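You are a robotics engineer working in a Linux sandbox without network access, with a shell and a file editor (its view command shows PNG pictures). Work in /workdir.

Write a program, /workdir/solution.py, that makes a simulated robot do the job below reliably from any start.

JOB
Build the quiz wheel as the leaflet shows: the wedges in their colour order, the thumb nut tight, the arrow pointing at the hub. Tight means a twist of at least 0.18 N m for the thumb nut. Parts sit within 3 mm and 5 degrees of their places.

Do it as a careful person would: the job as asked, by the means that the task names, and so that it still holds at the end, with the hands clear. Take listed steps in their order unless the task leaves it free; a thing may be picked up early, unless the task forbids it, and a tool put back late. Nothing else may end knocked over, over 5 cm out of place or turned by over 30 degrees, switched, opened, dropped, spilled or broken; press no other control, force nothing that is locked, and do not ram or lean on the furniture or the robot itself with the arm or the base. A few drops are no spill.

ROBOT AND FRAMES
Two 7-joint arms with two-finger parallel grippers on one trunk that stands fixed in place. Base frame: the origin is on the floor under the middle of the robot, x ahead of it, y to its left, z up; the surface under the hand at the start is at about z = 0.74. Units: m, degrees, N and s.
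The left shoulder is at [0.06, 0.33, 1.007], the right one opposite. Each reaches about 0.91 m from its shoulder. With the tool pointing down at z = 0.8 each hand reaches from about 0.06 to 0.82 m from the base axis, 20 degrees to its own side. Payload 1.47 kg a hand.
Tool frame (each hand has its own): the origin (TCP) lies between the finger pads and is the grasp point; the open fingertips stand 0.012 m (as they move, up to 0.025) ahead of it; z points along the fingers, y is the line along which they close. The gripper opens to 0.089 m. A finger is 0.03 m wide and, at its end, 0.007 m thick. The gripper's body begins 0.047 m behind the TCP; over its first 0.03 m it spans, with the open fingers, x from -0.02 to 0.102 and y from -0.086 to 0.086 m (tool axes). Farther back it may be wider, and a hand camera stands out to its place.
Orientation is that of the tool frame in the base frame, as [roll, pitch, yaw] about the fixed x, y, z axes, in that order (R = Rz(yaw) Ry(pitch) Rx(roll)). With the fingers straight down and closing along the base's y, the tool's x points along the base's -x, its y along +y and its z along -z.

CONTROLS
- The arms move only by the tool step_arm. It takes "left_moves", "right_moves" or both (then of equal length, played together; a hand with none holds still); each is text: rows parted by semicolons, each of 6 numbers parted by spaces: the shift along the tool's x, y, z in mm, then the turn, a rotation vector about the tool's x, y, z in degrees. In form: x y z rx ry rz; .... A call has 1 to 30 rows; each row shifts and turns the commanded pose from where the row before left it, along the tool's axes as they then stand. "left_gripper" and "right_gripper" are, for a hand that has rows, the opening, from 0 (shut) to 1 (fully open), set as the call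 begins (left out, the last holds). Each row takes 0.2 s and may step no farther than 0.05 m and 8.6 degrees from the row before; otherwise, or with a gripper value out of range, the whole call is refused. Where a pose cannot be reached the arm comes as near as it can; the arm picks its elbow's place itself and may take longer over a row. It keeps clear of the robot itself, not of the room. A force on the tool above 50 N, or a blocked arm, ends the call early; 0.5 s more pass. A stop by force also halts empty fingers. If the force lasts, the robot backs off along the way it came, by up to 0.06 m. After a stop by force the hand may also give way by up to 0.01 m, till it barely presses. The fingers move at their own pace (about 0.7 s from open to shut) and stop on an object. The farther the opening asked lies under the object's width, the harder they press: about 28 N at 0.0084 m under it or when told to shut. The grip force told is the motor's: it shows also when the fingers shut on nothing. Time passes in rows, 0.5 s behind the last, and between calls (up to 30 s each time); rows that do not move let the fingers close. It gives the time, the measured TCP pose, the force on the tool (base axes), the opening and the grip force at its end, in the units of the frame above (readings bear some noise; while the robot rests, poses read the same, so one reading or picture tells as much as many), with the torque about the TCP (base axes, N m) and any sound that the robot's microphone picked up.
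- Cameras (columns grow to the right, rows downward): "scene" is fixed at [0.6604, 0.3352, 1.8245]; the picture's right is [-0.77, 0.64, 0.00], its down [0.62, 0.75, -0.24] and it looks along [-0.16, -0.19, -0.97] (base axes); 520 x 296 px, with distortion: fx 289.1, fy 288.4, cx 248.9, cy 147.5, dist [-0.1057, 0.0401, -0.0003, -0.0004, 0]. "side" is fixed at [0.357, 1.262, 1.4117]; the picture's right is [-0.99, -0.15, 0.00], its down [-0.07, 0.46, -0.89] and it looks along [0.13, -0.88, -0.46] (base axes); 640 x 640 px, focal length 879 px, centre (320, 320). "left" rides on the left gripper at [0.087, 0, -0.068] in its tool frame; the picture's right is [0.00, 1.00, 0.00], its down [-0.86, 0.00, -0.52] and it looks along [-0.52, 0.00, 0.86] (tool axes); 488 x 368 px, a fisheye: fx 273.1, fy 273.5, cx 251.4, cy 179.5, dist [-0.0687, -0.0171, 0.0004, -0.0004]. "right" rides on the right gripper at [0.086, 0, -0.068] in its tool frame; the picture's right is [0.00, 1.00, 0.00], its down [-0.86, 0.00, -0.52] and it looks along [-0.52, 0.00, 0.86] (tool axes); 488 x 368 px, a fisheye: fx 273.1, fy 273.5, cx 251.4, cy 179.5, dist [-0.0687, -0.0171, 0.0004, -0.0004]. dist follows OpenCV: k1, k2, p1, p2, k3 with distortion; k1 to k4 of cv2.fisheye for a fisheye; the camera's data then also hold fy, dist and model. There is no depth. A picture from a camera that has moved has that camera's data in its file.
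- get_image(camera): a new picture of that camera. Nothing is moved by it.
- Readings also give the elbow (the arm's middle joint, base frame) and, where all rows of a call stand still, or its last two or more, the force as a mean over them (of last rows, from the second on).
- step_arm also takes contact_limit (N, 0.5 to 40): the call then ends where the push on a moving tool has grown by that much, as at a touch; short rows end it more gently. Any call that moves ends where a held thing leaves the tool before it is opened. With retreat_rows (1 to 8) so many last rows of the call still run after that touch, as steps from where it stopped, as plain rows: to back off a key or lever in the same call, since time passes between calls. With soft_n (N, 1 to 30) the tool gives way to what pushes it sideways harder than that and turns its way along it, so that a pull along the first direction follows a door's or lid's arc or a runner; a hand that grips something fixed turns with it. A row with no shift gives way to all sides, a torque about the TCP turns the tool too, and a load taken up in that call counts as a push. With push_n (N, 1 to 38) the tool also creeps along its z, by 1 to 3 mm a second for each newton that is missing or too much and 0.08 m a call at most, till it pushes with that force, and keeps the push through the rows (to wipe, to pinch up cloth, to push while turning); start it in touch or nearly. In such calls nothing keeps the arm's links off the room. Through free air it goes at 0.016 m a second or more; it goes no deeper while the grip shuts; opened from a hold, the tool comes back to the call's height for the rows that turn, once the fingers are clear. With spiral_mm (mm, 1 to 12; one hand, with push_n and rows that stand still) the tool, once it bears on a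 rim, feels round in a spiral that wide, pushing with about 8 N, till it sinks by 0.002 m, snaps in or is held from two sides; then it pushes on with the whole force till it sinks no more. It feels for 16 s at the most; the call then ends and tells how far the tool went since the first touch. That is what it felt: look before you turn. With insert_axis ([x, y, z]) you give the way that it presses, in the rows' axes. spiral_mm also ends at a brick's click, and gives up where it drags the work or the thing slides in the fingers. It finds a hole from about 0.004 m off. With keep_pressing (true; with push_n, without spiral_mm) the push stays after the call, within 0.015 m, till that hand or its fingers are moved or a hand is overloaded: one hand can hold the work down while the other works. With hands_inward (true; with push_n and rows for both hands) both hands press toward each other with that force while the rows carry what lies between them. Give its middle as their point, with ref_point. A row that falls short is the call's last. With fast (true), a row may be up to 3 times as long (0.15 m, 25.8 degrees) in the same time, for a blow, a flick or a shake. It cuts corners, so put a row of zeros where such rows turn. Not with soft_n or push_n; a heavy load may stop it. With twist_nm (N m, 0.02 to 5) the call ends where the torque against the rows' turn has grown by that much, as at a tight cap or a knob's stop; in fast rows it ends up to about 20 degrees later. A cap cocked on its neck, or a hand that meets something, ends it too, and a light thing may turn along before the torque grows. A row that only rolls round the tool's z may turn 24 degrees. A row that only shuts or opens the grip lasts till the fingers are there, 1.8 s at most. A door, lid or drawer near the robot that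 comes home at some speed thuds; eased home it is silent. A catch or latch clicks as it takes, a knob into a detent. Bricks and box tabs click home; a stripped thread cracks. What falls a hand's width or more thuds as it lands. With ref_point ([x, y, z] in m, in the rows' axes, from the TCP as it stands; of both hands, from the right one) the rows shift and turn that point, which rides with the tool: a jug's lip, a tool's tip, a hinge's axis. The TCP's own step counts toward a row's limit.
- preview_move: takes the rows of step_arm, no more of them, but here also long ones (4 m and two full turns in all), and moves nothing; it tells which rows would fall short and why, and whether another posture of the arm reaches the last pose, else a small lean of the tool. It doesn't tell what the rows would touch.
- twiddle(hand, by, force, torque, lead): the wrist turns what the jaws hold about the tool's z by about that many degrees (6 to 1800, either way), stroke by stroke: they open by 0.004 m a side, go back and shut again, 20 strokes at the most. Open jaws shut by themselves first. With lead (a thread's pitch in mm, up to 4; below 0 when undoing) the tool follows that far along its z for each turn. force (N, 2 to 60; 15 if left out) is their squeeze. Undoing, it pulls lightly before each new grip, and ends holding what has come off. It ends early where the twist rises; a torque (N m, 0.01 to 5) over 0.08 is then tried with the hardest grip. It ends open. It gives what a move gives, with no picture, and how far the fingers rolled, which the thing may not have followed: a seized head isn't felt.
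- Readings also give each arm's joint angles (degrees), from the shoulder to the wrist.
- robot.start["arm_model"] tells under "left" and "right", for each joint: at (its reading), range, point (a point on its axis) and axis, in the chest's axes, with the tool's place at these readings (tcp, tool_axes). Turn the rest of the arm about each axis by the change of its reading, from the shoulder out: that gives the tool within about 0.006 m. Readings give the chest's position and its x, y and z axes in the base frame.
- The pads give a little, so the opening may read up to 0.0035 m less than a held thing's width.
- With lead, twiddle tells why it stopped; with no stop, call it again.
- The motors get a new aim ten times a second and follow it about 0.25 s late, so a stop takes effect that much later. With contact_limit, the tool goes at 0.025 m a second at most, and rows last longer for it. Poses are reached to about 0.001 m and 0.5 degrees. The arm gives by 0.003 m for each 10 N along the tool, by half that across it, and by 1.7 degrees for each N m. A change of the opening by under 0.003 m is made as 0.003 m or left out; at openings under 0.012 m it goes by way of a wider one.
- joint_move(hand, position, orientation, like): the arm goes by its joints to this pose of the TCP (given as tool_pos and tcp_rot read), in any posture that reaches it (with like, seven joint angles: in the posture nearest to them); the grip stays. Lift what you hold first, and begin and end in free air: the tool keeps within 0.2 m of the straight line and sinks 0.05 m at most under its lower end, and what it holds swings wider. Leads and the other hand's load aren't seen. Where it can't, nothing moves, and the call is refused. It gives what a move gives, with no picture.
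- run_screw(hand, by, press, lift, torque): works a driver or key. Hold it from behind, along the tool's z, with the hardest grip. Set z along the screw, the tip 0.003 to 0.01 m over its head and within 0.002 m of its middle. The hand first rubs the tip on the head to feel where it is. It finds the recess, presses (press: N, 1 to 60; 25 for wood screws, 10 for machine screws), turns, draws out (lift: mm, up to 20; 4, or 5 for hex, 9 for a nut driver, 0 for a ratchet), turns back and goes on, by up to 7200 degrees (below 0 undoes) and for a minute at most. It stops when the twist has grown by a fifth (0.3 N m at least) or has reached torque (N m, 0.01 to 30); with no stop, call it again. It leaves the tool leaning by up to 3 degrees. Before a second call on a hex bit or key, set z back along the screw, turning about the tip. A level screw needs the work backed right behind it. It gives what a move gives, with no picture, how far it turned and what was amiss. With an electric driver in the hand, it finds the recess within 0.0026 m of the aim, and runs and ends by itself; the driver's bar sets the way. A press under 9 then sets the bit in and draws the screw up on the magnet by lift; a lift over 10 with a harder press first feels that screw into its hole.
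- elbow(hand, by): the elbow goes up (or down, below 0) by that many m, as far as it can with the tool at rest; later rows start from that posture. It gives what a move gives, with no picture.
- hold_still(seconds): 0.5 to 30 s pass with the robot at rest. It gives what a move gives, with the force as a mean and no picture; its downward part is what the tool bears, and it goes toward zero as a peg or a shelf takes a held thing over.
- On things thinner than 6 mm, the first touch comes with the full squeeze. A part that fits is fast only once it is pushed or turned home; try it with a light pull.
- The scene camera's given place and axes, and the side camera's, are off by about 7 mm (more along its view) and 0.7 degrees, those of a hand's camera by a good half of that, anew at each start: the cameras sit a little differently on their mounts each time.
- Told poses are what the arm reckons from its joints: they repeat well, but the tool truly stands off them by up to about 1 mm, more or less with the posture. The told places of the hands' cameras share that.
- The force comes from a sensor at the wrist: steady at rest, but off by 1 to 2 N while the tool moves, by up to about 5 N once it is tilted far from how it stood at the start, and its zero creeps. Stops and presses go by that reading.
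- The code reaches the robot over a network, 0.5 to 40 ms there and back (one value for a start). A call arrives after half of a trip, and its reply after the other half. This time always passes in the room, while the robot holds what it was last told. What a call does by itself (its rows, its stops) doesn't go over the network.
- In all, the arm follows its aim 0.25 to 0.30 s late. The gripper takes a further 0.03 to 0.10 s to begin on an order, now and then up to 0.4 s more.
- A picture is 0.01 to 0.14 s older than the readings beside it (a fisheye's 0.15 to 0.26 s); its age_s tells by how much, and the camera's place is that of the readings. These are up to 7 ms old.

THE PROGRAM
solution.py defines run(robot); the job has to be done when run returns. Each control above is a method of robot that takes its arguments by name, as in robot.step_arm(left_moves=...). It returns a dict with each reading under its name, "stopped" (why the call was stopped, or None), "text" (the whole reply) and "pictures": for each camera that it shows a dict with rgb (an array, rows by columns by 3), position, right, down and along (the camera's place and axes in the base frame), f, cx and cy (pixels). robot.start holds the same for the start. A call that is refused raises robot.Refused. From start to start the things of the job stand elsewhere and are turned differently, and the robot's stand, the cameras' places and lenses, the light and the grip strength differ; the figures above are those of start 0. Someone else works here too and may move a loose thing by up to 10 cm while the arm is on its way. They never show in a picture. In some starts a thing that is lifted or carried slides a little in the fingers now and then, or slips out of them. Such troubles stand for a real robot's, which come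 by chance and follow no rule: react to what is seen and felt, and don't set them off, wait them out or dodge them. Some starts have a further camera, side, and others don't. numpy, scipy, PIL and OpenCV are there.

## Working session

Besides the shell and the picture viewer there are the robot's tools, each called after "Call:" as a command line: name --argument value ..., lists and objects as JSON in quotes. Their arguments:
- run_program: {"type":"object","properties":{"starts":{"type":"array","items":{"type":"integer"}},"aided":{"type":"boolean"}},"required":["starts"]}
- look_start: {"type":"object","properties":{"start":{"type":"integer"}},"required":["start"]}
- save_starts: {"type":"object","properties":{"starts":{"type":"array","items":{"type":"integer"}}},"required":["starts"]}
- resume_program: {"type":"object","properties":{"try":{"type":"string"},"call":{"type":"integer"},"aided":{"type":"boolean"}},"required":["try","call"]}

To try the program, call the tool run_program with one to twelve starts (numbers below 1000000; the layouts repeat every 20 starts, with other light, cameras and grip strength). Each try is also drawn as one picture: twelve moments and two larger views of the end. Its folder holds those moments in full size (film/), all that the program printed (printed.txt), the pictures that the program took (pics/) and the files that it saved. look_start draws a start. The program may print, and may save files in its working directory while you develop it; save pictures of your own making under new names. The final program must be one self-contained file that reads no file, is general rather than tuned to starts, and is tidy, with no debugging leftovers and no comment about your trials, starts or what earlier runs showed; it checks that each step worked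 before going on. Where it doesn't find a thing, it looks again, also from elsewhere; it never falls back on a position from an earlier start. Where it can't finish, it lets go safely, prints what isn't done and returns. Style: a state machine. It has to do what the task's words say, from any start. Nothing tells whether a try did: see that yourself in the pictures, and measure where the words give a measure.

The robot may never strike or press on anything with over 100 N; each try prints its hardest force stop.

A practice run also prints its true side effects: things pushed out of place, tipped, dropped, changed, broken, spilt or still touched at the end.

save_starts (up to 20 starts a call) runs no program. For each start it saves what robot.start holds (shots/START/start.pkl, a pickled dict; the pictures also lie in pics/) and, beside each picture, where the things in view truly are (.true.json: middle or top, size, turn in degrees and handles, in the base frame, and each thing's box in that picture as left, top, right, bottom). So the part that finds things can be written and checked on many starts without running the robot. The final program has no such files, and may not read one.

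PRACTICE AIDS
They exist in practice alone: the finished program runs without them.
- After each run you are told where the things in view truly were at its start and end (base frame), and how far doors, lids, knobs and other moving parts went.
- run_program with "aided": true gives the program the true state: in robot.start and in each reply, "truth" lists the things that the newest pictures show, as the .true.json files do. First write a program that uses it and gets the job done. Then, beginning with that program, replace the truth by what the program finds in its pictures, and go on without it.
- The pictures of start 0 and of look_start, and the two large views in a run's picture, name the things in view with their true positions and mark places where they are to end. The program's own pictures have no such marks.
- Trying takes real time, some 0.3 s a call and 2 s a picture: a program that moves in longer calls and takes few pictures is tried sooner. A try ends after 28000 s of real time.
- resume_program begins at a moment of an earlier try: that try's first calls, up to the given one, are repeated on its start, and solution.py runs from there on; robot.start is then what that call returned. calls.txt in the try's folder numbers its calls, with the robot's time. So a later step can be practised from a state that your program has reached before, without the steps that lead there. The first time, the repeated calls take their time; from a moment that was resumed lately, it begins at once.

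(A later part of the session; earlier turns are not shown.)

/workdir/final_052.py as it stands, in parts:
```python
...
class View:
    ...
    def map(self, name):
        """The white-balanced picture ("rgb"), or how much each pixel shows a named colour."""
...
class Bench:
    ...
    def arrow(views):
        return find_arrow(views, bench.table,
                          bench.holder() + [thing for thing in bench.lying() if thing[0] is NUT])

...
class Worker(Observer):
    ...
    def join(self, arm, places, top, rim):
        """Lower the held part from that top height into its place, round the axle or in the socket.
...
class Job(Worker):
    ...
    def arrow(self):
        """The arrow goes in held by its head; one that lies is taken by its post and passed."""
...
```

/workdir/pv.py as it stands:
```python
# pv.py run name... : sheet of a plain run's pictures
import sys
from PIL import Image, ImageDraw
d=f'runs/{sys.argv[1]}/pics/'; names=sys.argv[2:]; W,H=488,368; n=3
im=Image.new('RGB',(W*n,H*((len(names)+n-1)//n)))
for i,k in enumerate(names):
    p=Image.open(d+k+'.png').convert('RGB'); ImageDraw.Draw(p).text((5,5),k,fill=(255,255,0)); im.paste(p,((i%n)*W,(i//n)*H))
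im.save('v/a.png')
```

Call:
run_program --starts '[230,231,232,233,234,235,236,237,238,239]'

```text
start 230: the program ran to its end; ended at 1214 s after 605 calls; force stops 0; side effects: none; picture: runs/052_start230/film.png
truly, at the start (base frame, m): quiz wheel base middle [0.435, 0.031, 0.782], turned -90.0 degrees; bearing collar middle [0.321, -0.109, 0.758], turned -87.0 degrees; wheel dish middle [0.45, -0.251, 0.767], turned 88.0 degrees; blue wedge middle [0.511, 0.331, 0.761], turned -91.0 degrees; yellow wedge middle [0.532, 0.207, 0.761], turned 144.0 degrees; red wedge middle [0.316, 0.229, 0.761], turned -97.0 degrees; green wedge middle [0.315, 0.329, 0.761], turned -84.0 degrees; blue wedge middle [0.413, 0.33, 0.761], turned -99.0 degrees; yellow wedge middle [0.414, 0.23, 0.761], turned -92.0 degrees; red wedge middle [0.438, 0.554, 0.753], turned -96.0 degrees; green wedge middle [0.278, 0.481, 0.761], turned 133.0 degrees; hub disc middle [0.43, -0.096, 0.756], turned 5.0 degrees; arrow pointer middle [0.246, -0.307, 0.753], turned 9.0 degrees; thumb nut middle [0.311, -0.221, 0.76], turned 102.0 degrees; quiz wheel leaflet middle [0.753, 0.03, 0.873], turned -88.0 degrees; wedge board middle [0.414, 0.33, 0.744], turned -89.0 degrees
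truly, at the end (base frame, m): quiz wheel base middle [0.435, 0.031, 0.782], turned -90.0 degrees; bearing collar middle [0.42, 0.032, 0.768], turned -65.0 degrees; wheel dish middle [0.42, 0.031, 0.789], turned 129.0 degrees; blue wedge middle [0.361, 0.032, 0.792], turned 89.0 degrees; yellow wedge middle [0.379, 0.072, 0.792], turned 44.0 degrees; red wedge middle [0.417, -0.025, 0.792], turned 178.0 degrees; green wedge middle [0.46, 0.072, 0.792], turned -45.0 degrees; blue wedge middle [0.476, 0.031, 0.792], turned -91.0 degrees; yellow wedge middle [0.459, -0.01, 0.792], turned -137.0 degrees; red wedge middle [0.42, 0.089, 0.792], turned -1.0 degrees; green wedge middle [0.377, -0.008, 0.792], turned 134.0 degrees; hub disc middle [0.421, 0.032, 0.81], turned 146.0 degrees; arrow pointer middle [0.524, 0.031, 0.781], turned -90.0 degrees; thumb nut middle [0.42, 0.032, 0.822], turned 152.0 degrees; wedge board middle [0.414, 0.33, 0.744], turned -89.0 degrees; wheel parts board middle [0.41, -0.25, 0.758], turned -92.0 degrees
Setback while trying to stand the arrow in its socket: the arrow has shifted in the fingers.
The wheel is built.

start 231: the program ran to its end; ended at 1129 s after 599 calls; force stops 0; side effects: none; picture: runs/052_start231/film.png
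truly, at the start (base frame, m): quiz wheel base middle [0.571, -0.001, 0.782], turned -85.0 degrees; bearing collar middle [0.458, -0.143, 0.754], turned 130.0 degrees; wheel dish middle [0.65, -0.292, 0.767], turned 90.0 degrees; blue wedge middle [0.745, 0.291, 0.761], turned -146.0 degrees; yellow wedge middle [0.707, 0.188, 0.761], turned -91.0 degrees; red wedge middle [0.501, 0.185, 0.761], turned 50.0 degrees; green wedge middle [0.512, 0.288, 0.761], turned -84.0 degrees; blue wedge middle [0.623, 0.287, 0.761], turned -166.0 degrees; yellow wedge middle [0.609, 0.188, 0.761], turned -93.0 degrees; red wedge middle [0.659, 0.451, 0.759], turned -32.0 degrees; green wedge middle [0.52, 0.463, 0.758], turned -16.0 degrees; hub disc middle [0.492, -0.252, 0.756], turned 90.0 degrees; arrow pointer middle [0.492, -0.389, 0.791], turned -180.0 degrees; thumb nut middle [0.492, -0.322, 0.76], turned 90.0 degrees; wheel parts board middle [0.61, -0.292, 0.758], turned -90.0 degrees; wedge board middle [0.61, 0.288, 0.744], turned -90.0 degrees
truly, at the end (base frame, m): quiz wheel base middle [0.571, -0.001, 0.782], turned -85.0 degrees; bearing collar middle [0.555, -0.002, 0.768], turned -153.0 degrees; wheel dish middle [0.555, -0.002, 0.789], turned 117.0 degrees; blue wedge middle [0.612, 0.001, 0.792], turned -85.0 degrees; yellow wedge middle [0.597, -0.041, 0.792], turned -131.0 degrees; red wedge middle [0.558, -0.059, 0.792], turned -176.0 degrees; green wedge middle [0.593, 0.041, 0.792], turned -40.0 degrees; blue wedge middle [0.498, -0.006, 0.792], turned 93.0 degrees; yellow wedge middle [0.512, 0.036, 0.792], turned 49.0 degrees; red wedge middle [0.551, 0.055, 0.792], turned 5.0 degrees; green wedge middle [0.517, -0.045, 0.792], turned 138.0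 degrees; hub disc middle [0.556, -0.002, 0.81], turned 114.0 degrees; arrow pointer middle [0.659, 0.007, 0.781], turned -85.0 degrees; thumb nut middle [0.556, -0.002, 0.822], turned 144.0 degrees; wheel parts board middle [0.61, -0.292, 0.758], turned -90.0 degrees; wedge board middle [0.61, 0.288, 0.744], turned -90.0 degrees
Setback while trying to lay the wedges in their colour order: the red wedge is not where it was.
The wheel is built.

start 232: the program ran to its end; ended at 1195 s after 611 calls; force stops 0; side effects: none; picture: runs/052_start232/film.png
truly, at the start (base frame, m): quiz wheel base middle [0.376, -0.06, 0.782], turned -85.0 degrees; bearing collar middle [0.271, -0.217, 0.758], turned -139.0 degrees; wheel dish middle [0.453, -0.345, 0.767], turned 87.0 degrees; blue wedge middle [0.507, 0.238, 0.761], turned -92.0 degrees; yellow wedge middle [0.511, 0.12, 0.761], turned -23.0 degrees; red wedge middle [0.31, 0.118, 0.761], turned -9.0 degrees; green wedge middle [0.311, 0.238, 0.761], turned -84.0 degrees; blue wedge middle [0.409, 0.238, 0.761], turned -99.0 degrees; yellow wedge middle [0.409, 0.138, 0.761], turned -93.0 degrees; red wedge middle [0.434, 0.439, 0.753], turned 177.0 degrees; green wedge middle [0.287, 0.366, 0.761], turned -109.0 degrees; hub disc middle [0.298, -0.297, 0.756], turned 87.0 degrees; arrow pointer middle [0.253, -0.458, 0.753], turned -88.0 degrees; thumb nut middle [0.316, -0.396, 0.76], turned 167.0 degrees; quiz wheel leaflet middle [0.735, -0.05, 0.873], turned -92.0 degrees; wedge board middle [0.41, 0.238, 0.744], turned -90.0 degrees
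truly, at the end (base frame, m): quiz wheel base middle [0.32, -0.049, 0.782], turned -86.0 degrees; bearing collar middle [0.305, -0.05, 0.768], turned -110.0 degrees; wheel dish middle [0.305, -0.05, 0.789], turned 134.0 degrees; blue wedge middle [0.362, -0.049, 0.792], turned -88.0 degrees; yellow wedge middle [0.346, -0.09, 0.792], turned -134.0 degrees; red wedge middle [0.303, 0.008, 0.792], turned 3.0 degrees; green wedge middle [0.264, -0.091, 0.792], turned 136.0 degrees; blue wedge middle [0.247, -0.051, 0.792], turned 91.0 degrees; yellow wedge middle [0.263, -0.01, 0.792], turned 47.0 degrees; red wedge middle [0.305, -0.106, 0.792], turned -180.0 degrees; green wedge middle [0.344, -0.007, 0.792], turned -42.0 degrees; hub disc middle [0.306, -0.05, 0.81], turned 53.0 degrees; arrow pointer middle [0.409, -0.042, 0.781], turned -86.0 degrees; thumb nut middle [0.305, -0.05, 0.822], turned -139.0 degrees; wheel parts board middle [0.413, -0.343, 0.758], turned -93.0 degrees; wedge board middle [0.41, 0.238, 0.744], turned -90.0 degrees
Setback while trying to put the collar on the axle: the base is not where it was.
Setback while trying to stand the arrow in its socket: the arrow has shifted in the fingers.
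The wheel is built.

start 233: the program ran to its end; ended at 1196 s after 609 calls; force stops 0; side effects: none; picture: runs/052_start233/film.png
truly, at the start (base frame, m): quiz wheel base middle [0.415, 0.048, 0.782], turned -90.0 degrees; bearing collar middle [0.304, -0.109, 0.758], turned -116.0 degrees; wheel dish middle [0.459, -0.245, 0.767], turned 88.0 degrees; blue wedge middle [0.517, 0.316, 0.761], turned -84.0 degrees; yellow wedge middle [0.5, 0.2, 0.761], turned 163.0 degrees; red wedge middle [0.293, 0.242, 0.761], turned -101.0 degrees; green wedge middle [0.298, 0.342, 0.761], turned -87.0 degrees; blue wedge middle [0.396, 0.337, 0.761], turned -102.0 degrees; yellow wedge middle [0.391, 0.237, 0.761], turned -95.0 degrees; red wedge middle [0.458, 0.496, 0.759], turned -92.0 degrees; green wedge middle [0.296, 0.471, 0.761], turned 13.0 degrees; hub disc middle [0.303, -0.199, 0.756], turned 88.0 degrees; arrow pointer middle [0.429, -0.091, 0.753], turned 175.0 degrees; thumb nut middle [0.316, -0.26, 0.76], turned 141.0 degrees; wedge board middle [0.396, 0.337, 0.744], turned -93.0 degrees; quiz wheel leaflet middle [0.765, 0.108, 0.873], turned -93.0 degrees
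truly, at the end (base frame, m): quiz wheel base middle [0.415, 0.051, 0.782], turned -90.0 degrees; bearing collar middle [0.4, 0.051, 0.768], turned -136.0 degrees; wheel dish middle [0.399, 0.051, 0.789], turned 135.0 degrees; blue wedge middle [0.342, 0.049, 0.792], turned 93.0 degrees; yellow wedge middle [0.357, 0.09, 0.792], turned 48.0 degrees; red wedge middle [0.397, 0.109, 0.792], turned 3.0 degrees; green wedge middle [0.36, 0.01, 0.792], turned 137.0 degrees; blue wedge middle [0.457, 0.055, 0.792], turned -87.0 degrees; yellow wedge middle [0.442, 0.012, 0.792], turned -133.0 degrees; red wedge middle [0.401, -0.006, 0.792], turned -178.0 degrees; green wedge middle [0.438, 0.095, 0.792], turned -42.0 degrees; hub disc middle [0.4, 0.051, 0.81], turned 69.0 degrees; arrow pointer middle [0.504, 0.051, 0.781], turned -90.0 degrees; thumb nut middle [0.4, 0.051, 0.822], turned 134.0 degrees; wedge board middle [0.396, 0.337, 0.744], turned -93.0 degrees; wheel parts board middle [0.419, -0.244, 0.758], turned -92.0 degrees
Setback while trying to lay the wedges in their colour order: the yellow wedge does not go into the dish.
Setback while trying to lay the wedges in their colour order: the yellow wedge does not go into the dish.
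The wheel is built.

start 234: the program ran to its end; ended at 1110 s after 588 calls; force stops 0; side effects: none; picture: runs/052_start234/film.png
truly, at the start (base frame, m): quiz wheel base middle [0.51, 0.048, 0.782], turned -88.0 degrees; bearing collar middle [0.558, -0.086, 0.758], turned -170.0 degrees; wheel dish middle [0.541, -0.222, 0.767], turned 95.0 degrees; blue wedge middle [0.625, 0.34, 0.761], turned -90.0 degrees; yellow wedge middle [0.628, 0.24, 0.761], turned -89.0 degrees; red wedge middle [0.418, 0.203, 0.761], turned 83.0 degrees; green wedge middle [0.43, 0.335, 0.761], turned -83.0 degrees; blue wedge middle [0.528, 0.338, 0.761], turned -98.0 degrees; yellow wedge middle [0.53, 0.238, 0.761], turned -91.0 degrees; red wedge middle [0.553, 0.495, 0.76], turned -11.0 degrees; green wedge middle [0.388, 0.475, 0.761], turned -123.0 degrees; hub disc middle [0.38, -0.196, 0.756], turned 95.0 degrees; arrow pointer middle [0.393, -0.333, 0.791], turned -175.0 degrees; thumb nut middle [0.36, -0.276, 0.76], turned -145.0 degrees; wedge board middle [0.528, 0.337, 0.744], turned -88.0 degrees; wheel parts board middle [0.501, -0.225, 0.758], turned -85.0 degrees
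truly, at the end (base frame, m): quiz wheel base middle [0.51, 0.049, 0.782], turned -88.0 degrees; bearing collar middle [0.494, 0.049, 0.768], turned 173.0 degrees; wheel dish middle [0.494, 0.048, 0.789], turned 121.0 degrees; blue wedge middle [0.551, 0.05, 0.792], turned -90.0 degrees; yellow wedge middle [0.534, 0.009, 0.792], turned -135.0 degrees; red wedge middle [0.494, -0.009, 0.792], turned -180.0 degrees; green wedge middle [0.534, 0.091, 0.792], turned -44.0 degrees; blue wedge middle [0.436, 0.048, 0.792], turned 91.0 degrees; yellow wedge middle [0.453, 0.088, 0.792], turned 46.0 degrees; red wedge middle [0.493, 0.107, 0.792], turned 1.0 degrees; green wedge middle [0.454, 0.008, 0.792], turned 135.0 degrees; hub disc middle [0.495, 0.048, 0.81], turned 138.0 degrees; arrow pointer middle [0.599, 0.051, 0.781], turned -88.0 degrees; thumb nut middle [0.495, 0.048, 0.822], turned -171.0 degrees; wedge board middle [0.528, 0.337, 0.744], turned -88.0 degrees; wheel parts board middle [0.501, -0.225, 0.758], turned -85.0 degrees
Setback while trying to start the thumb nut on its thread: the nut slipped out of the fingers.
The wheel is built.

start 235: the program ran to its end; ended at 1193 s after 615 calls; force stops 0; side effects: none; picture: runs/052_start235/film.png
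truly, at the start (base frame, m): quiz wheel base middle [0.562, 0.001, 0.782], turned -92.0 degrees; bearing collar middle [0.403, -0.175, 0.754], turned 156.0 degrees; wheel dish middle [0.6, -0.292, 0.767], turned 90.0 degrees; blue wedge middle [0.657, 0.288, 0.761], turned -92.0 degrees; yellow wedge middle [0.679, 0.159, 0.761], turned -139.0 degrees; red wedge middle [0.461, 0.188, 0.761], turned -98.0 degrees; green wedge middle [0.461, 0.288, 0.761], turned -84.0 degrees; blue wedge middle [0.559, 0.288, 0.761], turned -99.0 degrees; yellow wedge middle [0.559, 0.188, 0.761], turned -93.0 degrees; red wedge middle [0.579, 0.427, 0.761], turned 0.0 degrees; green wedge middle [0.465, 0.403, 0.761], turned -19.0 degrees; hub disc middle [0.442, -0.252, 0.756], turned 90.0 degrees; arrow pointer middle [0.526, -0.146, 0.752], turned -149.0 degrees; thumb nut middle [0.442, -0.322, 0.76], turned 90.0 degrees; wheel parts board middle [0.56, -0.292, 0.758], turned -90.0 degrees; wedge board middle [0.56, 0.288, 0.744], turned -90.0 degrees
truly, at the end (base frame, m): quiz wheel base middle [0.479, 0.029, 0.782], turned -86.0 degrees; bearing collar middle [0.463, 0.029, 0.768], turned -177.0 degrees; wheel dish middle [0.463, 0.028, 0.789], turned 138.0 degrees; blue wedge middle [0.405, 0.025, 0.792], turned 93.0 degrees; yellow wedge middle [0.505, -0.011, 0.792], turned -132.0 degrees; red wedge middle [0.465, -0.029, 0.792], turned -177.0 degrees; green wedge middle [0.5, 0.072, 0.792], turned -41.0 degrees; blue wedge middle [0.519, 0.032, 0.792], turned -87.0 degrees; yellow wedge middle [0.42, 0.067, 0.792], turned 49.0 degrees; red wedge middle [0.459, 0.085, 0.792], turned 4.0 degrees; green wedge middle [0.424, -0.014, 0.792], turned 138.0 degrees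; hub disc middle [0.464, 0.028, 0.81], turned 174.0 degrees; arrow pointer middle [0.567, 0.035, 0.781], turned -86.0 degrees; thumb nut middle [0.464, 0.028, 0.822], turned 110.0 degrees; wheel parts board middle [0.56, -0.292, 0.758], turned -90.0 degrees; wedge board middle [0.56, 0.288, 0.744], turned -90.0 degrees
Setback while trying to find the base and the parts: the views of the base do not agree.
The wheel is built.

start 236: the program ran to its end; ended at 1169 s after 601 calls; force stops 0; side effects: none; picture: runs/052_start236/film.png
truly, at the start (base frame, m): quiz wheel base middle [0.379, 0.08, 0.782], turned -94.0 degrees; bearing collar middle [0.423, -0.058, 0.758], turned 83.0 degrees; wheel dish middle [0.45, -0.192, 0.767], turned 90.0 degrees; blue wedge middle [0.507, 0.388, 0.761], turned -92.0 degrees; yellow wedge middle [0.526, 0.275, 0.761], turned 43.0 degrees; red wedge middle [0.312, 0.288, 0.761], turned -98.0 degrees; green wedge middle [0.312, 0.388, 0.761], turned -84.0 degrees; blue wedge middle [0.41, 0.388, 0.761], turned -99.0 degrees; yellow wedge middle [0.409, 0.288, 0.761], turned -93.0 degrees; red wedge middle [0.416, 0.591, 0.753], turned 18.0 degrees; green wedge middle [0.268, 0.563, 0.758], turned 2.0 degrees; hub disc middle [0.253, -0.142, 0.754], turned 77.0 degrees; arrow pointer middle [0.308, -0.335, 0.753], turned 158.0 degrees; thumb nut middle [0.292, -0.222, 0.76], turned 90.0 degrees; wedge board middle [0.41, 0.388, 0.744], turned -90.0 degrees; wheel parts board middle [0.41, -0.192, 0.758], turned -90.0 degrees
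truly, at the end (base frame, m): quiz wheel base middle [0.379, 0.08, 0.782], turned -94.0 degrees; bearing collar middle [0.363, 0.081, 0.768], turned 40.0 degrees; wheel dish middle [0.363, 0.082, 0.789], turned 129.0 degrees; blue wedge middle [0.305, 0.088, 0.792], turned 83.0 degrees; yellow wedge middle [0.399, 0.037, 0.792], turned -142.0 degrees; red wedge middle [0.356, 0.026, 0.792], turned 172.0 degrees; green wedge middle [0.317, 0.047, 0.792], turned 128.0 degrees; blue wedge middle [0.419, 0.076, 0.792], turned -95.0 degrees; yellow wedge middle [0.327, 0.127, 0.792], turned 39.0 degrees; red wedge middle [0.369, 0.138, 0.792], turned -5.0 degrees; green wedge middle [0.408, 0.118, 0.792], turned -50.0 degrees; hub disc middle [0.364, 0.082, 0.81], turned 95.0 degrees; arrow pointer middle [0.467, 0.074, 0.781], turned -94.0 degrees; thumb nut middle [0.364, 0.081, 0.822], turned 110.0 degrees; wedge board middle [0.41, 0.388, 0.744], turned -90.0 degrees; wheel parts board middle [0.41, -0.192, 0.758], turned -90.0 degrees
Setback while trying to lay the wedges in their colour order: the red wedge does not go into the dish.
The wheel is built.

start 237: the program ran to its end; ended at 1251 s after 662 calls; force stops 0; side effects: none; picture: runs/052_start237/film.png
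truly, at the start (base frame, m): quiz wheel base middle [0.545, 0.048, 0.782], turned 99.0 degrees; bearing collar middle [0.528, -0.099, 0.758], turned -24.0 degrees; wheel dish middle [0.607, -0.231, 0.767], turned 93.0 degrees; blue wedge middle [0.672, 0.354, 0.761], turned 129.0 degrees; yellow wedge middle [0.657, 0.238, 0.761], turned -90.0 degrees; red wedge middle [0.461, 0.238, 0.761], turned -98.0 degrees; green wedge middle [0.461, 0.338, 0.761], turned -84.0 degrees; blue wedge middle [0.559, 0.338, 0.761], turned -99.0 degrees; yellow wedge middle [0.569, 0.218, 0.761], turned -94.0 degrees; red wedge middle [0.571, 0.48, 0.761], turned 176.0 degrees; green wedge middle [0.45, 0.445, 0.761], turned 18.0 degrees; hub disc middle [0.448, -0.2, 0.756], turned 93.0 degrees; arrow pointer middle [0.415, -0.319, 0.754], turned -32.0 degrees; thumb nut middle [0.474, -0.265, 0.76], turned -97.0 degrees; wedge board middle [0.56, 0.338, 0.744], turned -90.0 degrees; wheel parts board middle [0.568, -0.233, 0.758], turned -87.0 degrees
truly, at the end (base frame, m): quiz wheel base middle [0.544, 0.048, 0.782], turned 99.0 degrees; bearing collar middle [0.559, 0.05, 0.768], turned -53.0 degrees; wheel dish middle [0.559, 0.05, 0.789], turned 118.0 degrees; blue wedge middle [0.503, 0.044, 0.792], turned 96.0 degrees; yellow wedge middle [0.516, 0.087, 0.792], turned 50.0 degrees; red wedge middle [0.554, 0.107, 0.792], turned 5.0 degrees; green wedge middle [0.598, 0.093, 0.792], turned -40.0 degrees; blue wedge middle [0.617, 0.054, 0.792], turned -85.0 degrees; yellow wedge middle [0.603, 0.013, 0.792], turned -129.0 degrees; red wedge middle [0.564, -0.007, 0.792], turned -174.0 degrees; green wedge middle [0.522, 0.005, 0.792], turned 141.0 degrees; hub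 disc middle [0.559, 0.051, 0.81], turned 105.0 degrees; arrow pointer middle [0.457, 0.034, 0.781], turned 99.0 degrees; thumb nut middle [0.559, 0.051, 0.822], turned -93.0 degrees; wedge board middle [0.56, 0.338, 0.744], turned -90.0 degrees; wheel parts board middle [0.568, -0.234, 0.758], turned -87.0 degrees
Setback while trying to put the dish on the axle: the dish slipped out of the fingers.
Setback while trying to lay the wedges in their colour order: the green wedge slipped out of the fingers.
The wheel is built.

start 238: the program ran to its end; ended at 1129 s after 590 calls; force stops 0; side effects: none; picture: runs/052_start238/film.png
truly, at the start (base frame, m): quiz wheel base middle [0.436, 0.04, 0.782], turned -90.0 degrees; bearing collar middle [0.492, -0.083, 0.754], turned -145.0 degrees; wheel dish middle [0.45, -0.242, 0.767], turned 90.0 degrees; blue wedge middle [0.507, 0.338, 0.761], turned -92.0 degrees; yellow wedge middle [0.53, 0.234, 0.761], turned -159.0 degrees; red wedge middle [0.316, 0.198, 0.761], turned 87.0 degrees; green wedge middle [0.311, 0.338, 0.761], turned -84.0 degrees; blue wedge middle [0.409, 0.338, 0.761], turned -99.0 degrees; yellow wedge middle [0.409, 0.238, 0.761], turned -93.0 degrees; red wedge middle [0.459, 0.44, 0.761], turned -80.0 degrees; green wedge middle [0.337, 0.495, 0.76], turned -44.0 degrees; hub disc middle [0.292, -0.202, 0.756], turned 90.0 degrees; arrow pointer middle [0.304, -0.41, 0.751], turned 170.0 degrees; thumb nut middle [0.27, -0.322, 0.76], turned 179.0 degrees; wheel parts board middle [0.41, -0.242, 0.758], turned -90.0 degrees; wedge board middle [0.41, 0.338, 0.744], turned -90.0 degrees
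truly, at the end (base frame, m): quiz wheel base middle [0.435, 0.04, 0.782], turned -90.0 degrees; bearing collar middle [0.42, 0.041, 0.768], turned 4.0 degrees; wheel dish middle [0.42, 0.041, 0.789], turned 129.0 degrees; blue wedge middle [0.362, 0.043, 0.792], turned 87.0 degrees; yellow wedge middle [0.458, -0.002, 0.792], turned -139.0 degrees; red wedge middle [0.421, 0.099, 0.792], turned -2.0 degrees; green wedge middle [0.376, 0.002, 0.792], turned 132.0 degrees; blue wedge middle [0.476, 0.039, 0.792], turned -93.0 degrees; yellow wedge middle [0.381, 0.082, 0.792], turned 43.0 degrees; red wedge middle [0.416, -0.016, 0.792], turned 176.0 degrees; green wedge middle [0.462, 0.08, 0.792], turned -47.0 degrees; hub disc middle [0.421, 0.041, 0.81], turned 70.0 degrees; arrow pointer middle [0.524, 0.04, 0.781], turned -90.0 degrees; thumb nut middle [0.42, 0.04, 0.822], turned -104.0 degrees; wedge board middle [0.41, 0.338, 0.744], turned -90.0 degrees; wheel parts board middle [0.41, -0.242, 0.758], turned -90.0 degrees
The wheel is built.

start 239: the program ran to its end; ended at 1166 s after 597 calls; force stops 0; side effects: none; picture: runs/052_start239/film.png
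truly, at the start (base frame, m): quiz wheel base middle [0.415, -0.052, 0.782], turned -90.0 degrees; bearing collar middle [0.26, -0.235, 0.758], turned -119.0 degrees; wheel dish middle [0.44, -0.317, 0.767], turned 95.0 degrees; blue wedge middle [0.527, 0.247, 0.761], turned 33.0 degrees; yellow wedge middle [0.534, 0.105, 0.761], turned 32.0 degrees; red wedge middle [0.272, 0.126, 0.761], turned 19.0 degrees; green wedge middle [0.311, 0.238, 0.761], turned -84.0 degrees; blue wedge middle [0.409, 0.238, 0.761], turned -99.0 degrees; yellow wedge middle [0.409, 0.138, 0.761], turned -93.0 degrees; red wedge middle [0.444, 0.374, 0.761], turned -109.0 degrees; green wedge middle [0.316, 0.392, 0.761], turned 80.0 degrees; hub disc middle [0.279, -0.291, 0.756], turned 95.0 degrees; arrow pointer middle [0.265, -0.474, 0.751], turned 137.0 degrees; thumb nut middle [0.285, -0.36, 0.76], turned 95.0 degrees; wedge board middle [0.41, 0.238, 0.744], turned -90.0 degrees; wheel parts board middle [0.4, -0.32, 0.758], turned -85.0 degrees
truly, at the end (base frame, m): quiz wheel base middle [0.415, -0.052, 0.782], turned -90.0 degrees; bearing collar middle [0.4, -0.052, 0.768], turned -117.0 degrees; wheel dish middle [0.4, -0.052, 0.789], turned 136.0 degrees; blue wedge middle [0.343, -0.048, 0.792], turned 86.0 degrees; yellow wedge middle [0.436, -0.097, 0.792], turned -140.0 degrees; red wedge middle [0.395, -0.109, 0.792], turned 176.0 degrees; green wedge middle [0.356, -0.089, 0.792], turned 131.0 degrees; blue wedge middle [0.456, -0.057, 0.792], turned -95.0 degrees; yellow wedge middle [0.363, -0.008, 0.792], turned 42.0 degrees; red wedge middle [0.405, 0.005, 0.792], turned -3.0 degrees; green wedge middle [0.444, -0.014, 0.792], turned -48.0 degrees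; hub disc middle [0.401, -0.052, 0.81], turned 55.0 degrees; arrow pointer middle [0.504, -0.052, 0.781], turned -90.0 degrees; thumb nut middle [0.4, -0.052, 0.822], turned 124.0 degrees; wheel parts board middle [0.4, -0.32, 0.758], turned -85.0 degrees; wedge board middle [0.41, 0.238, 0.744], turned -90.0 degrees
The wheel is built.
```

```bash
cd /workdir && cat > t82.py <<'E'
import numpy as np
# base(x,y,turn), collar, dish, disc, nut (x,y,z), arrow(x,y,z,turn), wedges colour(x,y,turn) in mm; every wedge z was 792
D={
230:((435,31,-90),(420,32,768),(420,31,789),(421,32,810),(420,32,822),(524,31,781,-90),'B361,32,89 Y379,72,44 R417,-25,178 G460,72,-45 B476,31,-91 Y459,-10,-137 R420,89,-1 G377,-8,134'),
231:((571,-1,-85),(555,-2,768),(555,-2,789),(556,-2,810),(556,-2,822),(659,7,781,-85),'B612,1,-85 Y597,-41,-131 R558,-59,-176 G593,41,-40 B498,-6,93 Y512,36,49 R551,55,5 G517,-45,138'),
232:((320,-49,-86),(305,-50,768),(305,-50,789),(306,-50,810),(305,-50,822),(409,-42,781,-86),'B362,-49,-88 Y346,-90,-134 R303,8,3 G264,-91,136 B247,-51,91 Y263,-10,47 R305,-106,-180 G344,-7,-42'),
233:((415,51,-90),(400,51,768),(399,51,789),(400,51,810),(400,51,822),(504,51,781,-90),'B342,49,93 Y357,90,48 R397,109,3 G360,10,137 B457,55,-87 Y442,12,-133 R401,-6,-178 G438,95,-42'),
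234:((510,49,-88),(494,49,768),(494,48,789),(495,48,810),(495,48,822),(599,51,781,-88),'B551,50,-90 Y534,9,-135 R494,-9,-180 G534,91,-44 B436,48,91 Y453,88,46 R493,107,1 G454,8,135'),
235:((479,29,-86),(463,29,768),(463,28,789),(464,28,810),(464,28,822),(567,35,781,-86),'B405,25,93 Y505,-11,-132 R465,-29,-177 G500,72,-41 B519,32,-87 Y420,67,49 R459,85,4 G424,-14,138'),
236:((379,80,-94),(363,81,768),(363,82,789),(364,82,810),(364,81,822),(467,74,781,-94),'B305,88,83 Y399,37,-142 R356,26,172 G317,47,128 B419,76,-95 Y327,127,39 R369,138,-5 G408,118,-50'),
237:((544,48,99),(559,50,768),(559,50,789),(559,51,810),(559,51,822),(457,34,781,99),'B503,44,96 Y516,87,50 R554,107,5 G598,93,-40 B617,54,-85 Y603,13,-129 R564,-7,-174 G522,5,141'),
238:((435,40,-90),(420,41,768),(420,41,789),(421,41,810),(420,40,822),(524,40,781,-90),'B362,43,87 Y458,-2,-139 R421,99,-2 G376,2,132 B476,39,-93 Y381,82,43 R416,-16,176 G462,80,-47'),
239:((415,-52,-90),(400,-52,768),(400,-52,789),(401,-52,810),(400,-52,822),(504,-52,781,-90),'B343,-48,86 Y436,-97,-140 R395,-109,176 G356,-89,131 B456,-57,-95 Y363,-8,42 R405,5,-3 G444,-14,-48')}
w=lambda a:(a+180)%360-180
for s,(b,co,di,dc,nu,ar,W) in D.items():
    u=np.array([np.cos(np.radians(b[2]+90)),np.sin(np.radians(b[2]+90))]); ax=np.array(b[:2])-15*u
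    off=max(np.linalg.norm(np.array(p[:2])-ax) for p in(co,di,dc,nu))
    ws=sorted((np.degrees(np.arctan2(y-di[1],x-di[0]))%360,c,np.hypot(x-di[0],y-di[1]),t) for c,x,y,t in((k[0],*map(float,k[1:].split(','))) for k in W.split()))
    order=''.join(k[1] for k in ws); a=np.array([k[0] for k in ws])-45*np.arange(8); t=w(np.array([k[3] for k in ws])+90-45*np.arange(8)-a.mean())
    print(s,'axle parts off %.1f mm'%off,'order ok',order in 'GRYB'*3,'wedge r %.1f-%.1f'%(min(k[2] for k in ws),max(k[2] for k in ws)),'spacing err %.1f deg'%np.abs(a-a.mean()).max(),'turn err %.1f'%np.abs(t).max(),'arrow off %.1f mm %d deg'%(np.linalg.norm(np.array(ar[:2])-ax-104*u),w(ar[3]-b[2])))
E
python3 t82.py; ls runs/052_start234/pics/*.png | xargs -n1 basename | sed 's/.png//' | tail -26 | tr '\n' ' '
```

```text
230 axle parts off 1.4 mm order ok True wedge r 56.0-59.0 spacing err 2.1 deg turn err 1.1 arrow off 0.0 mm 0 deg
231 axle parts off 1.1 mm order ok True wedge r 57.1-57.4 spacing err 1.2 deg turn err 1.7 arrow off 0.7 mm 0 deg
232 axle parts off 1.0 mm order ok True wedge r 56.0-58.1 spacing err 1.7 deg turn err 1.9 arrow off 0.8 mm 0 deg
233 axle parts off 1.0 mm order ok True wedge r 56.6-58.8 spacing err 1.5 deg turn err 0.5 arrow off 0.0 mm 0 deg
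234 axle parts off 1.1 mm order ok True wedge r 55.9-59.0 spacing err 1.3 deg turn err 0.8 arrow off 1.1 mm 0 deg
235 axle parts off 1.5 mm order ok True wedge r 56.1-58.1 spacing err 1.8 deg turn err 0.9 arrow off 0.8 mm 0 deg
236 axle parts off 1.4 mm order ok True wedge r 56.3-58.3 spacing err 1.2 deg turn err 1.5 arrow off 0.8 mm 0 deg
237 axle parts off 0.7 mm order ok True wedge r 56.3-58.3 spacing err 1.9 deg turn err 1.3 arrow off 0.9 mm 0 deg
238 axle parts off 1.4 mm order ok True wedge r 56.0-58.8 spacing err 1.6 deg turn err 1.6 arrow off 0.0 mm 0 deg
239 axle parts off 1.0 mm order ok True wedge r 56.2-58.1 spacing err 1.4 deg turn err 1.9 arrow off 0.0 mm 0 deg
465_left 469_left 475_right 480_right 485_right 492_right 503_right 512_right 516_right 520_right 531_left 535_right 538_right 542_right 547_right 552_right 558_right 575_left 596_left 604_right 607_right 611_right 618_right 633_left 636_left 639_left 
```

View /workdir/runs/052_start237/film.png

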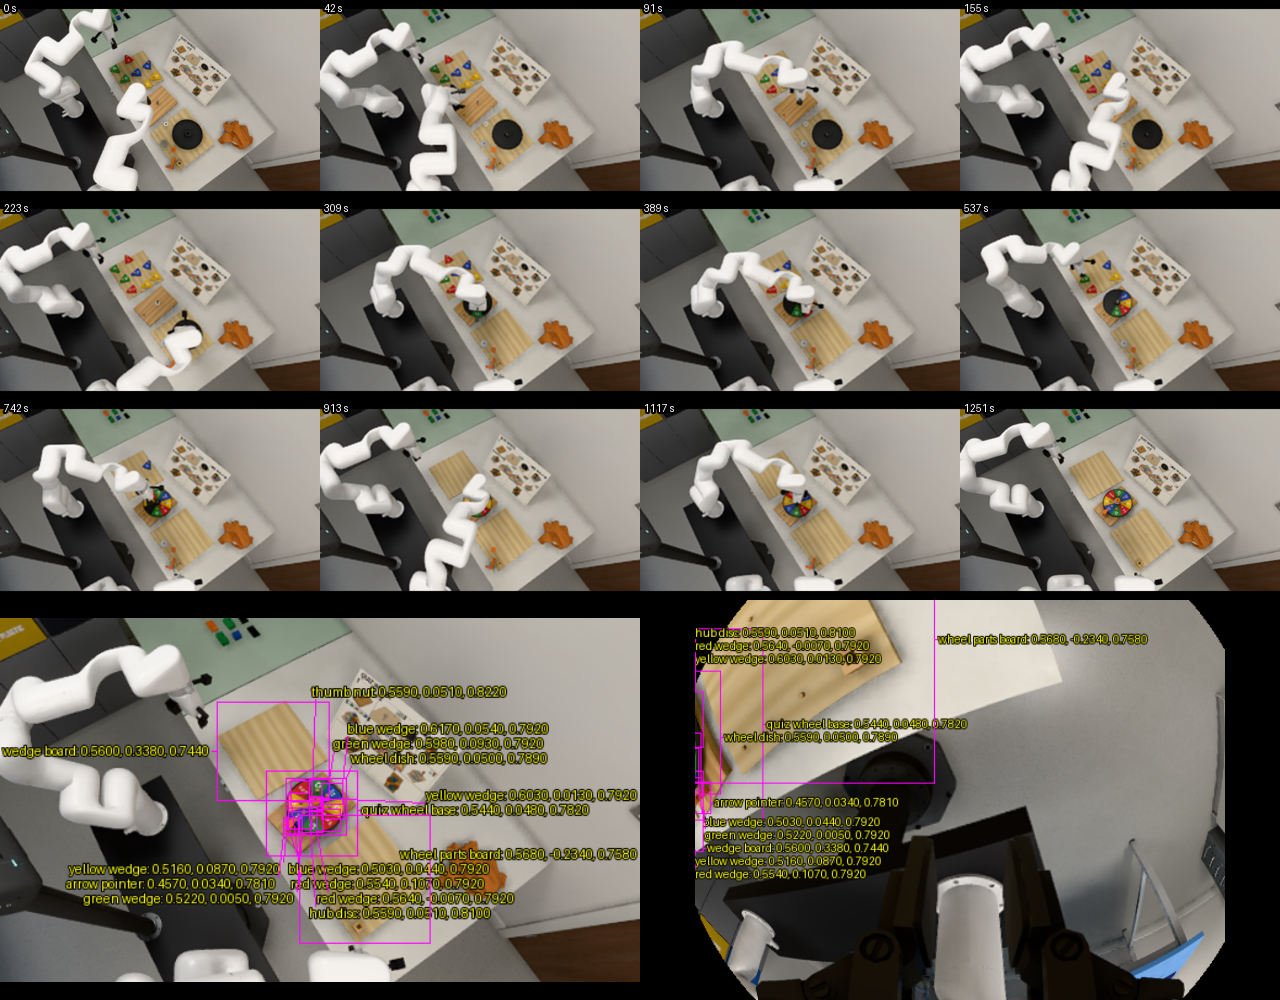

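```bash
cd /workdir && python3 pv.py 052_start234 520_right 531_left 547_right 558_right 596_left 639_left; cmp solution.py final_052.py && echo "solution.py is the tried version"; grep -n "open(\|truth\|pickle\|imwrite\|start [0-9]" solution.py; head -30 solution.py
```

```text
solution.py is the tried version
"""Builds the quiz wheel: collar, dish, eight wedges, hub disc, thumb nut and arrow.

The parts are found by fitting their known shapes to pictures of the hand cameras, and are
joined by touch. A state machine (Job) runs the leaflet's steps, checks each one and tries
it again after a setback. Units are metres, degrees and newtons.
"""
import enum
import functools
import itertools

import cv2
import numpy as np
from scipy import ndimage
from scipy.spatial import cKDTree
from scipy.spatial.transform import Rotation

X, Y, Z = np.eye(3)


# ---------------------------------------------------------------- geometry

def unit(v):
    return v / np.maximum(np.linalg.norm(v, axis=-1, keepdims=True), 1e-12)


def spin(vector):
    """Rotation matrix of a rotation vector in radians."""
    return cv2.Rodrigues(np.asarray(vector, float))[0]
```

View /workdir/v/a.png

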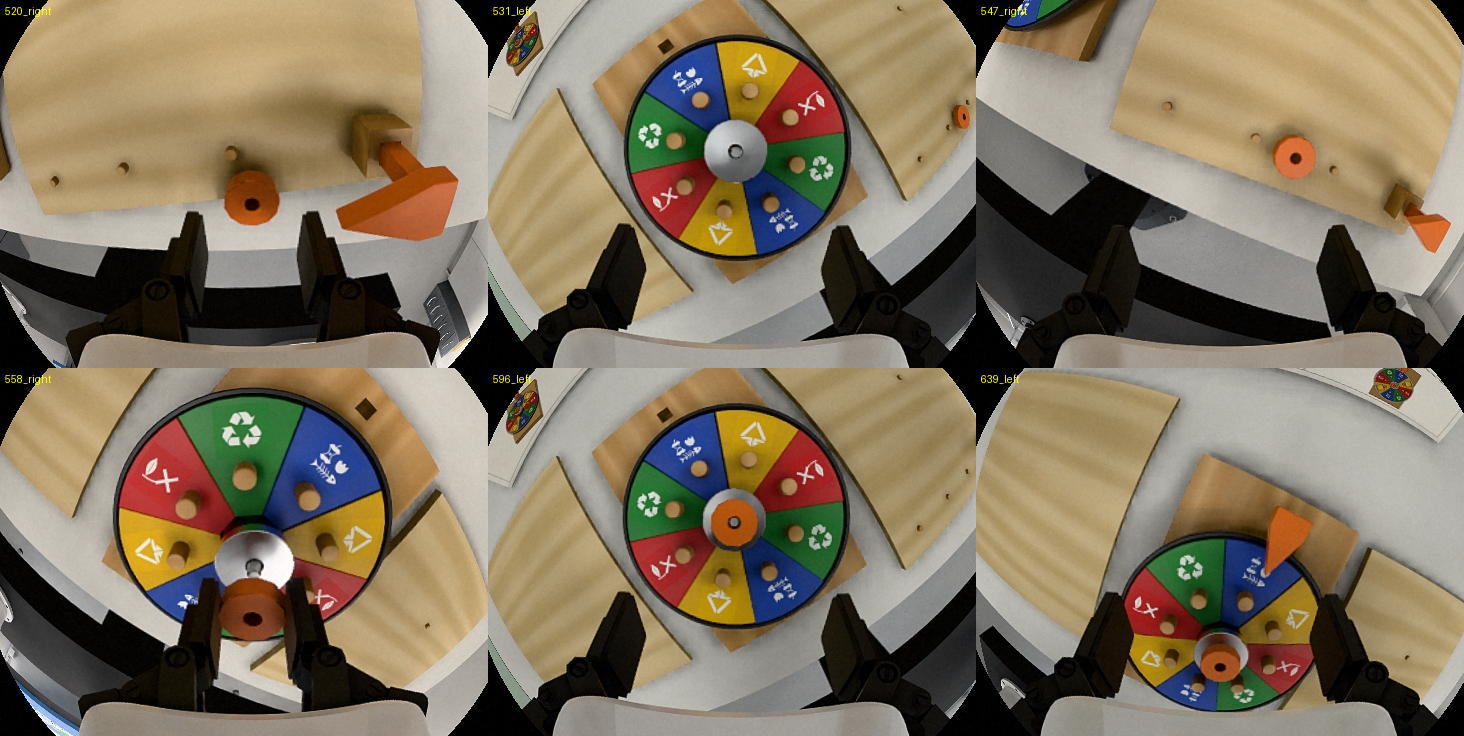

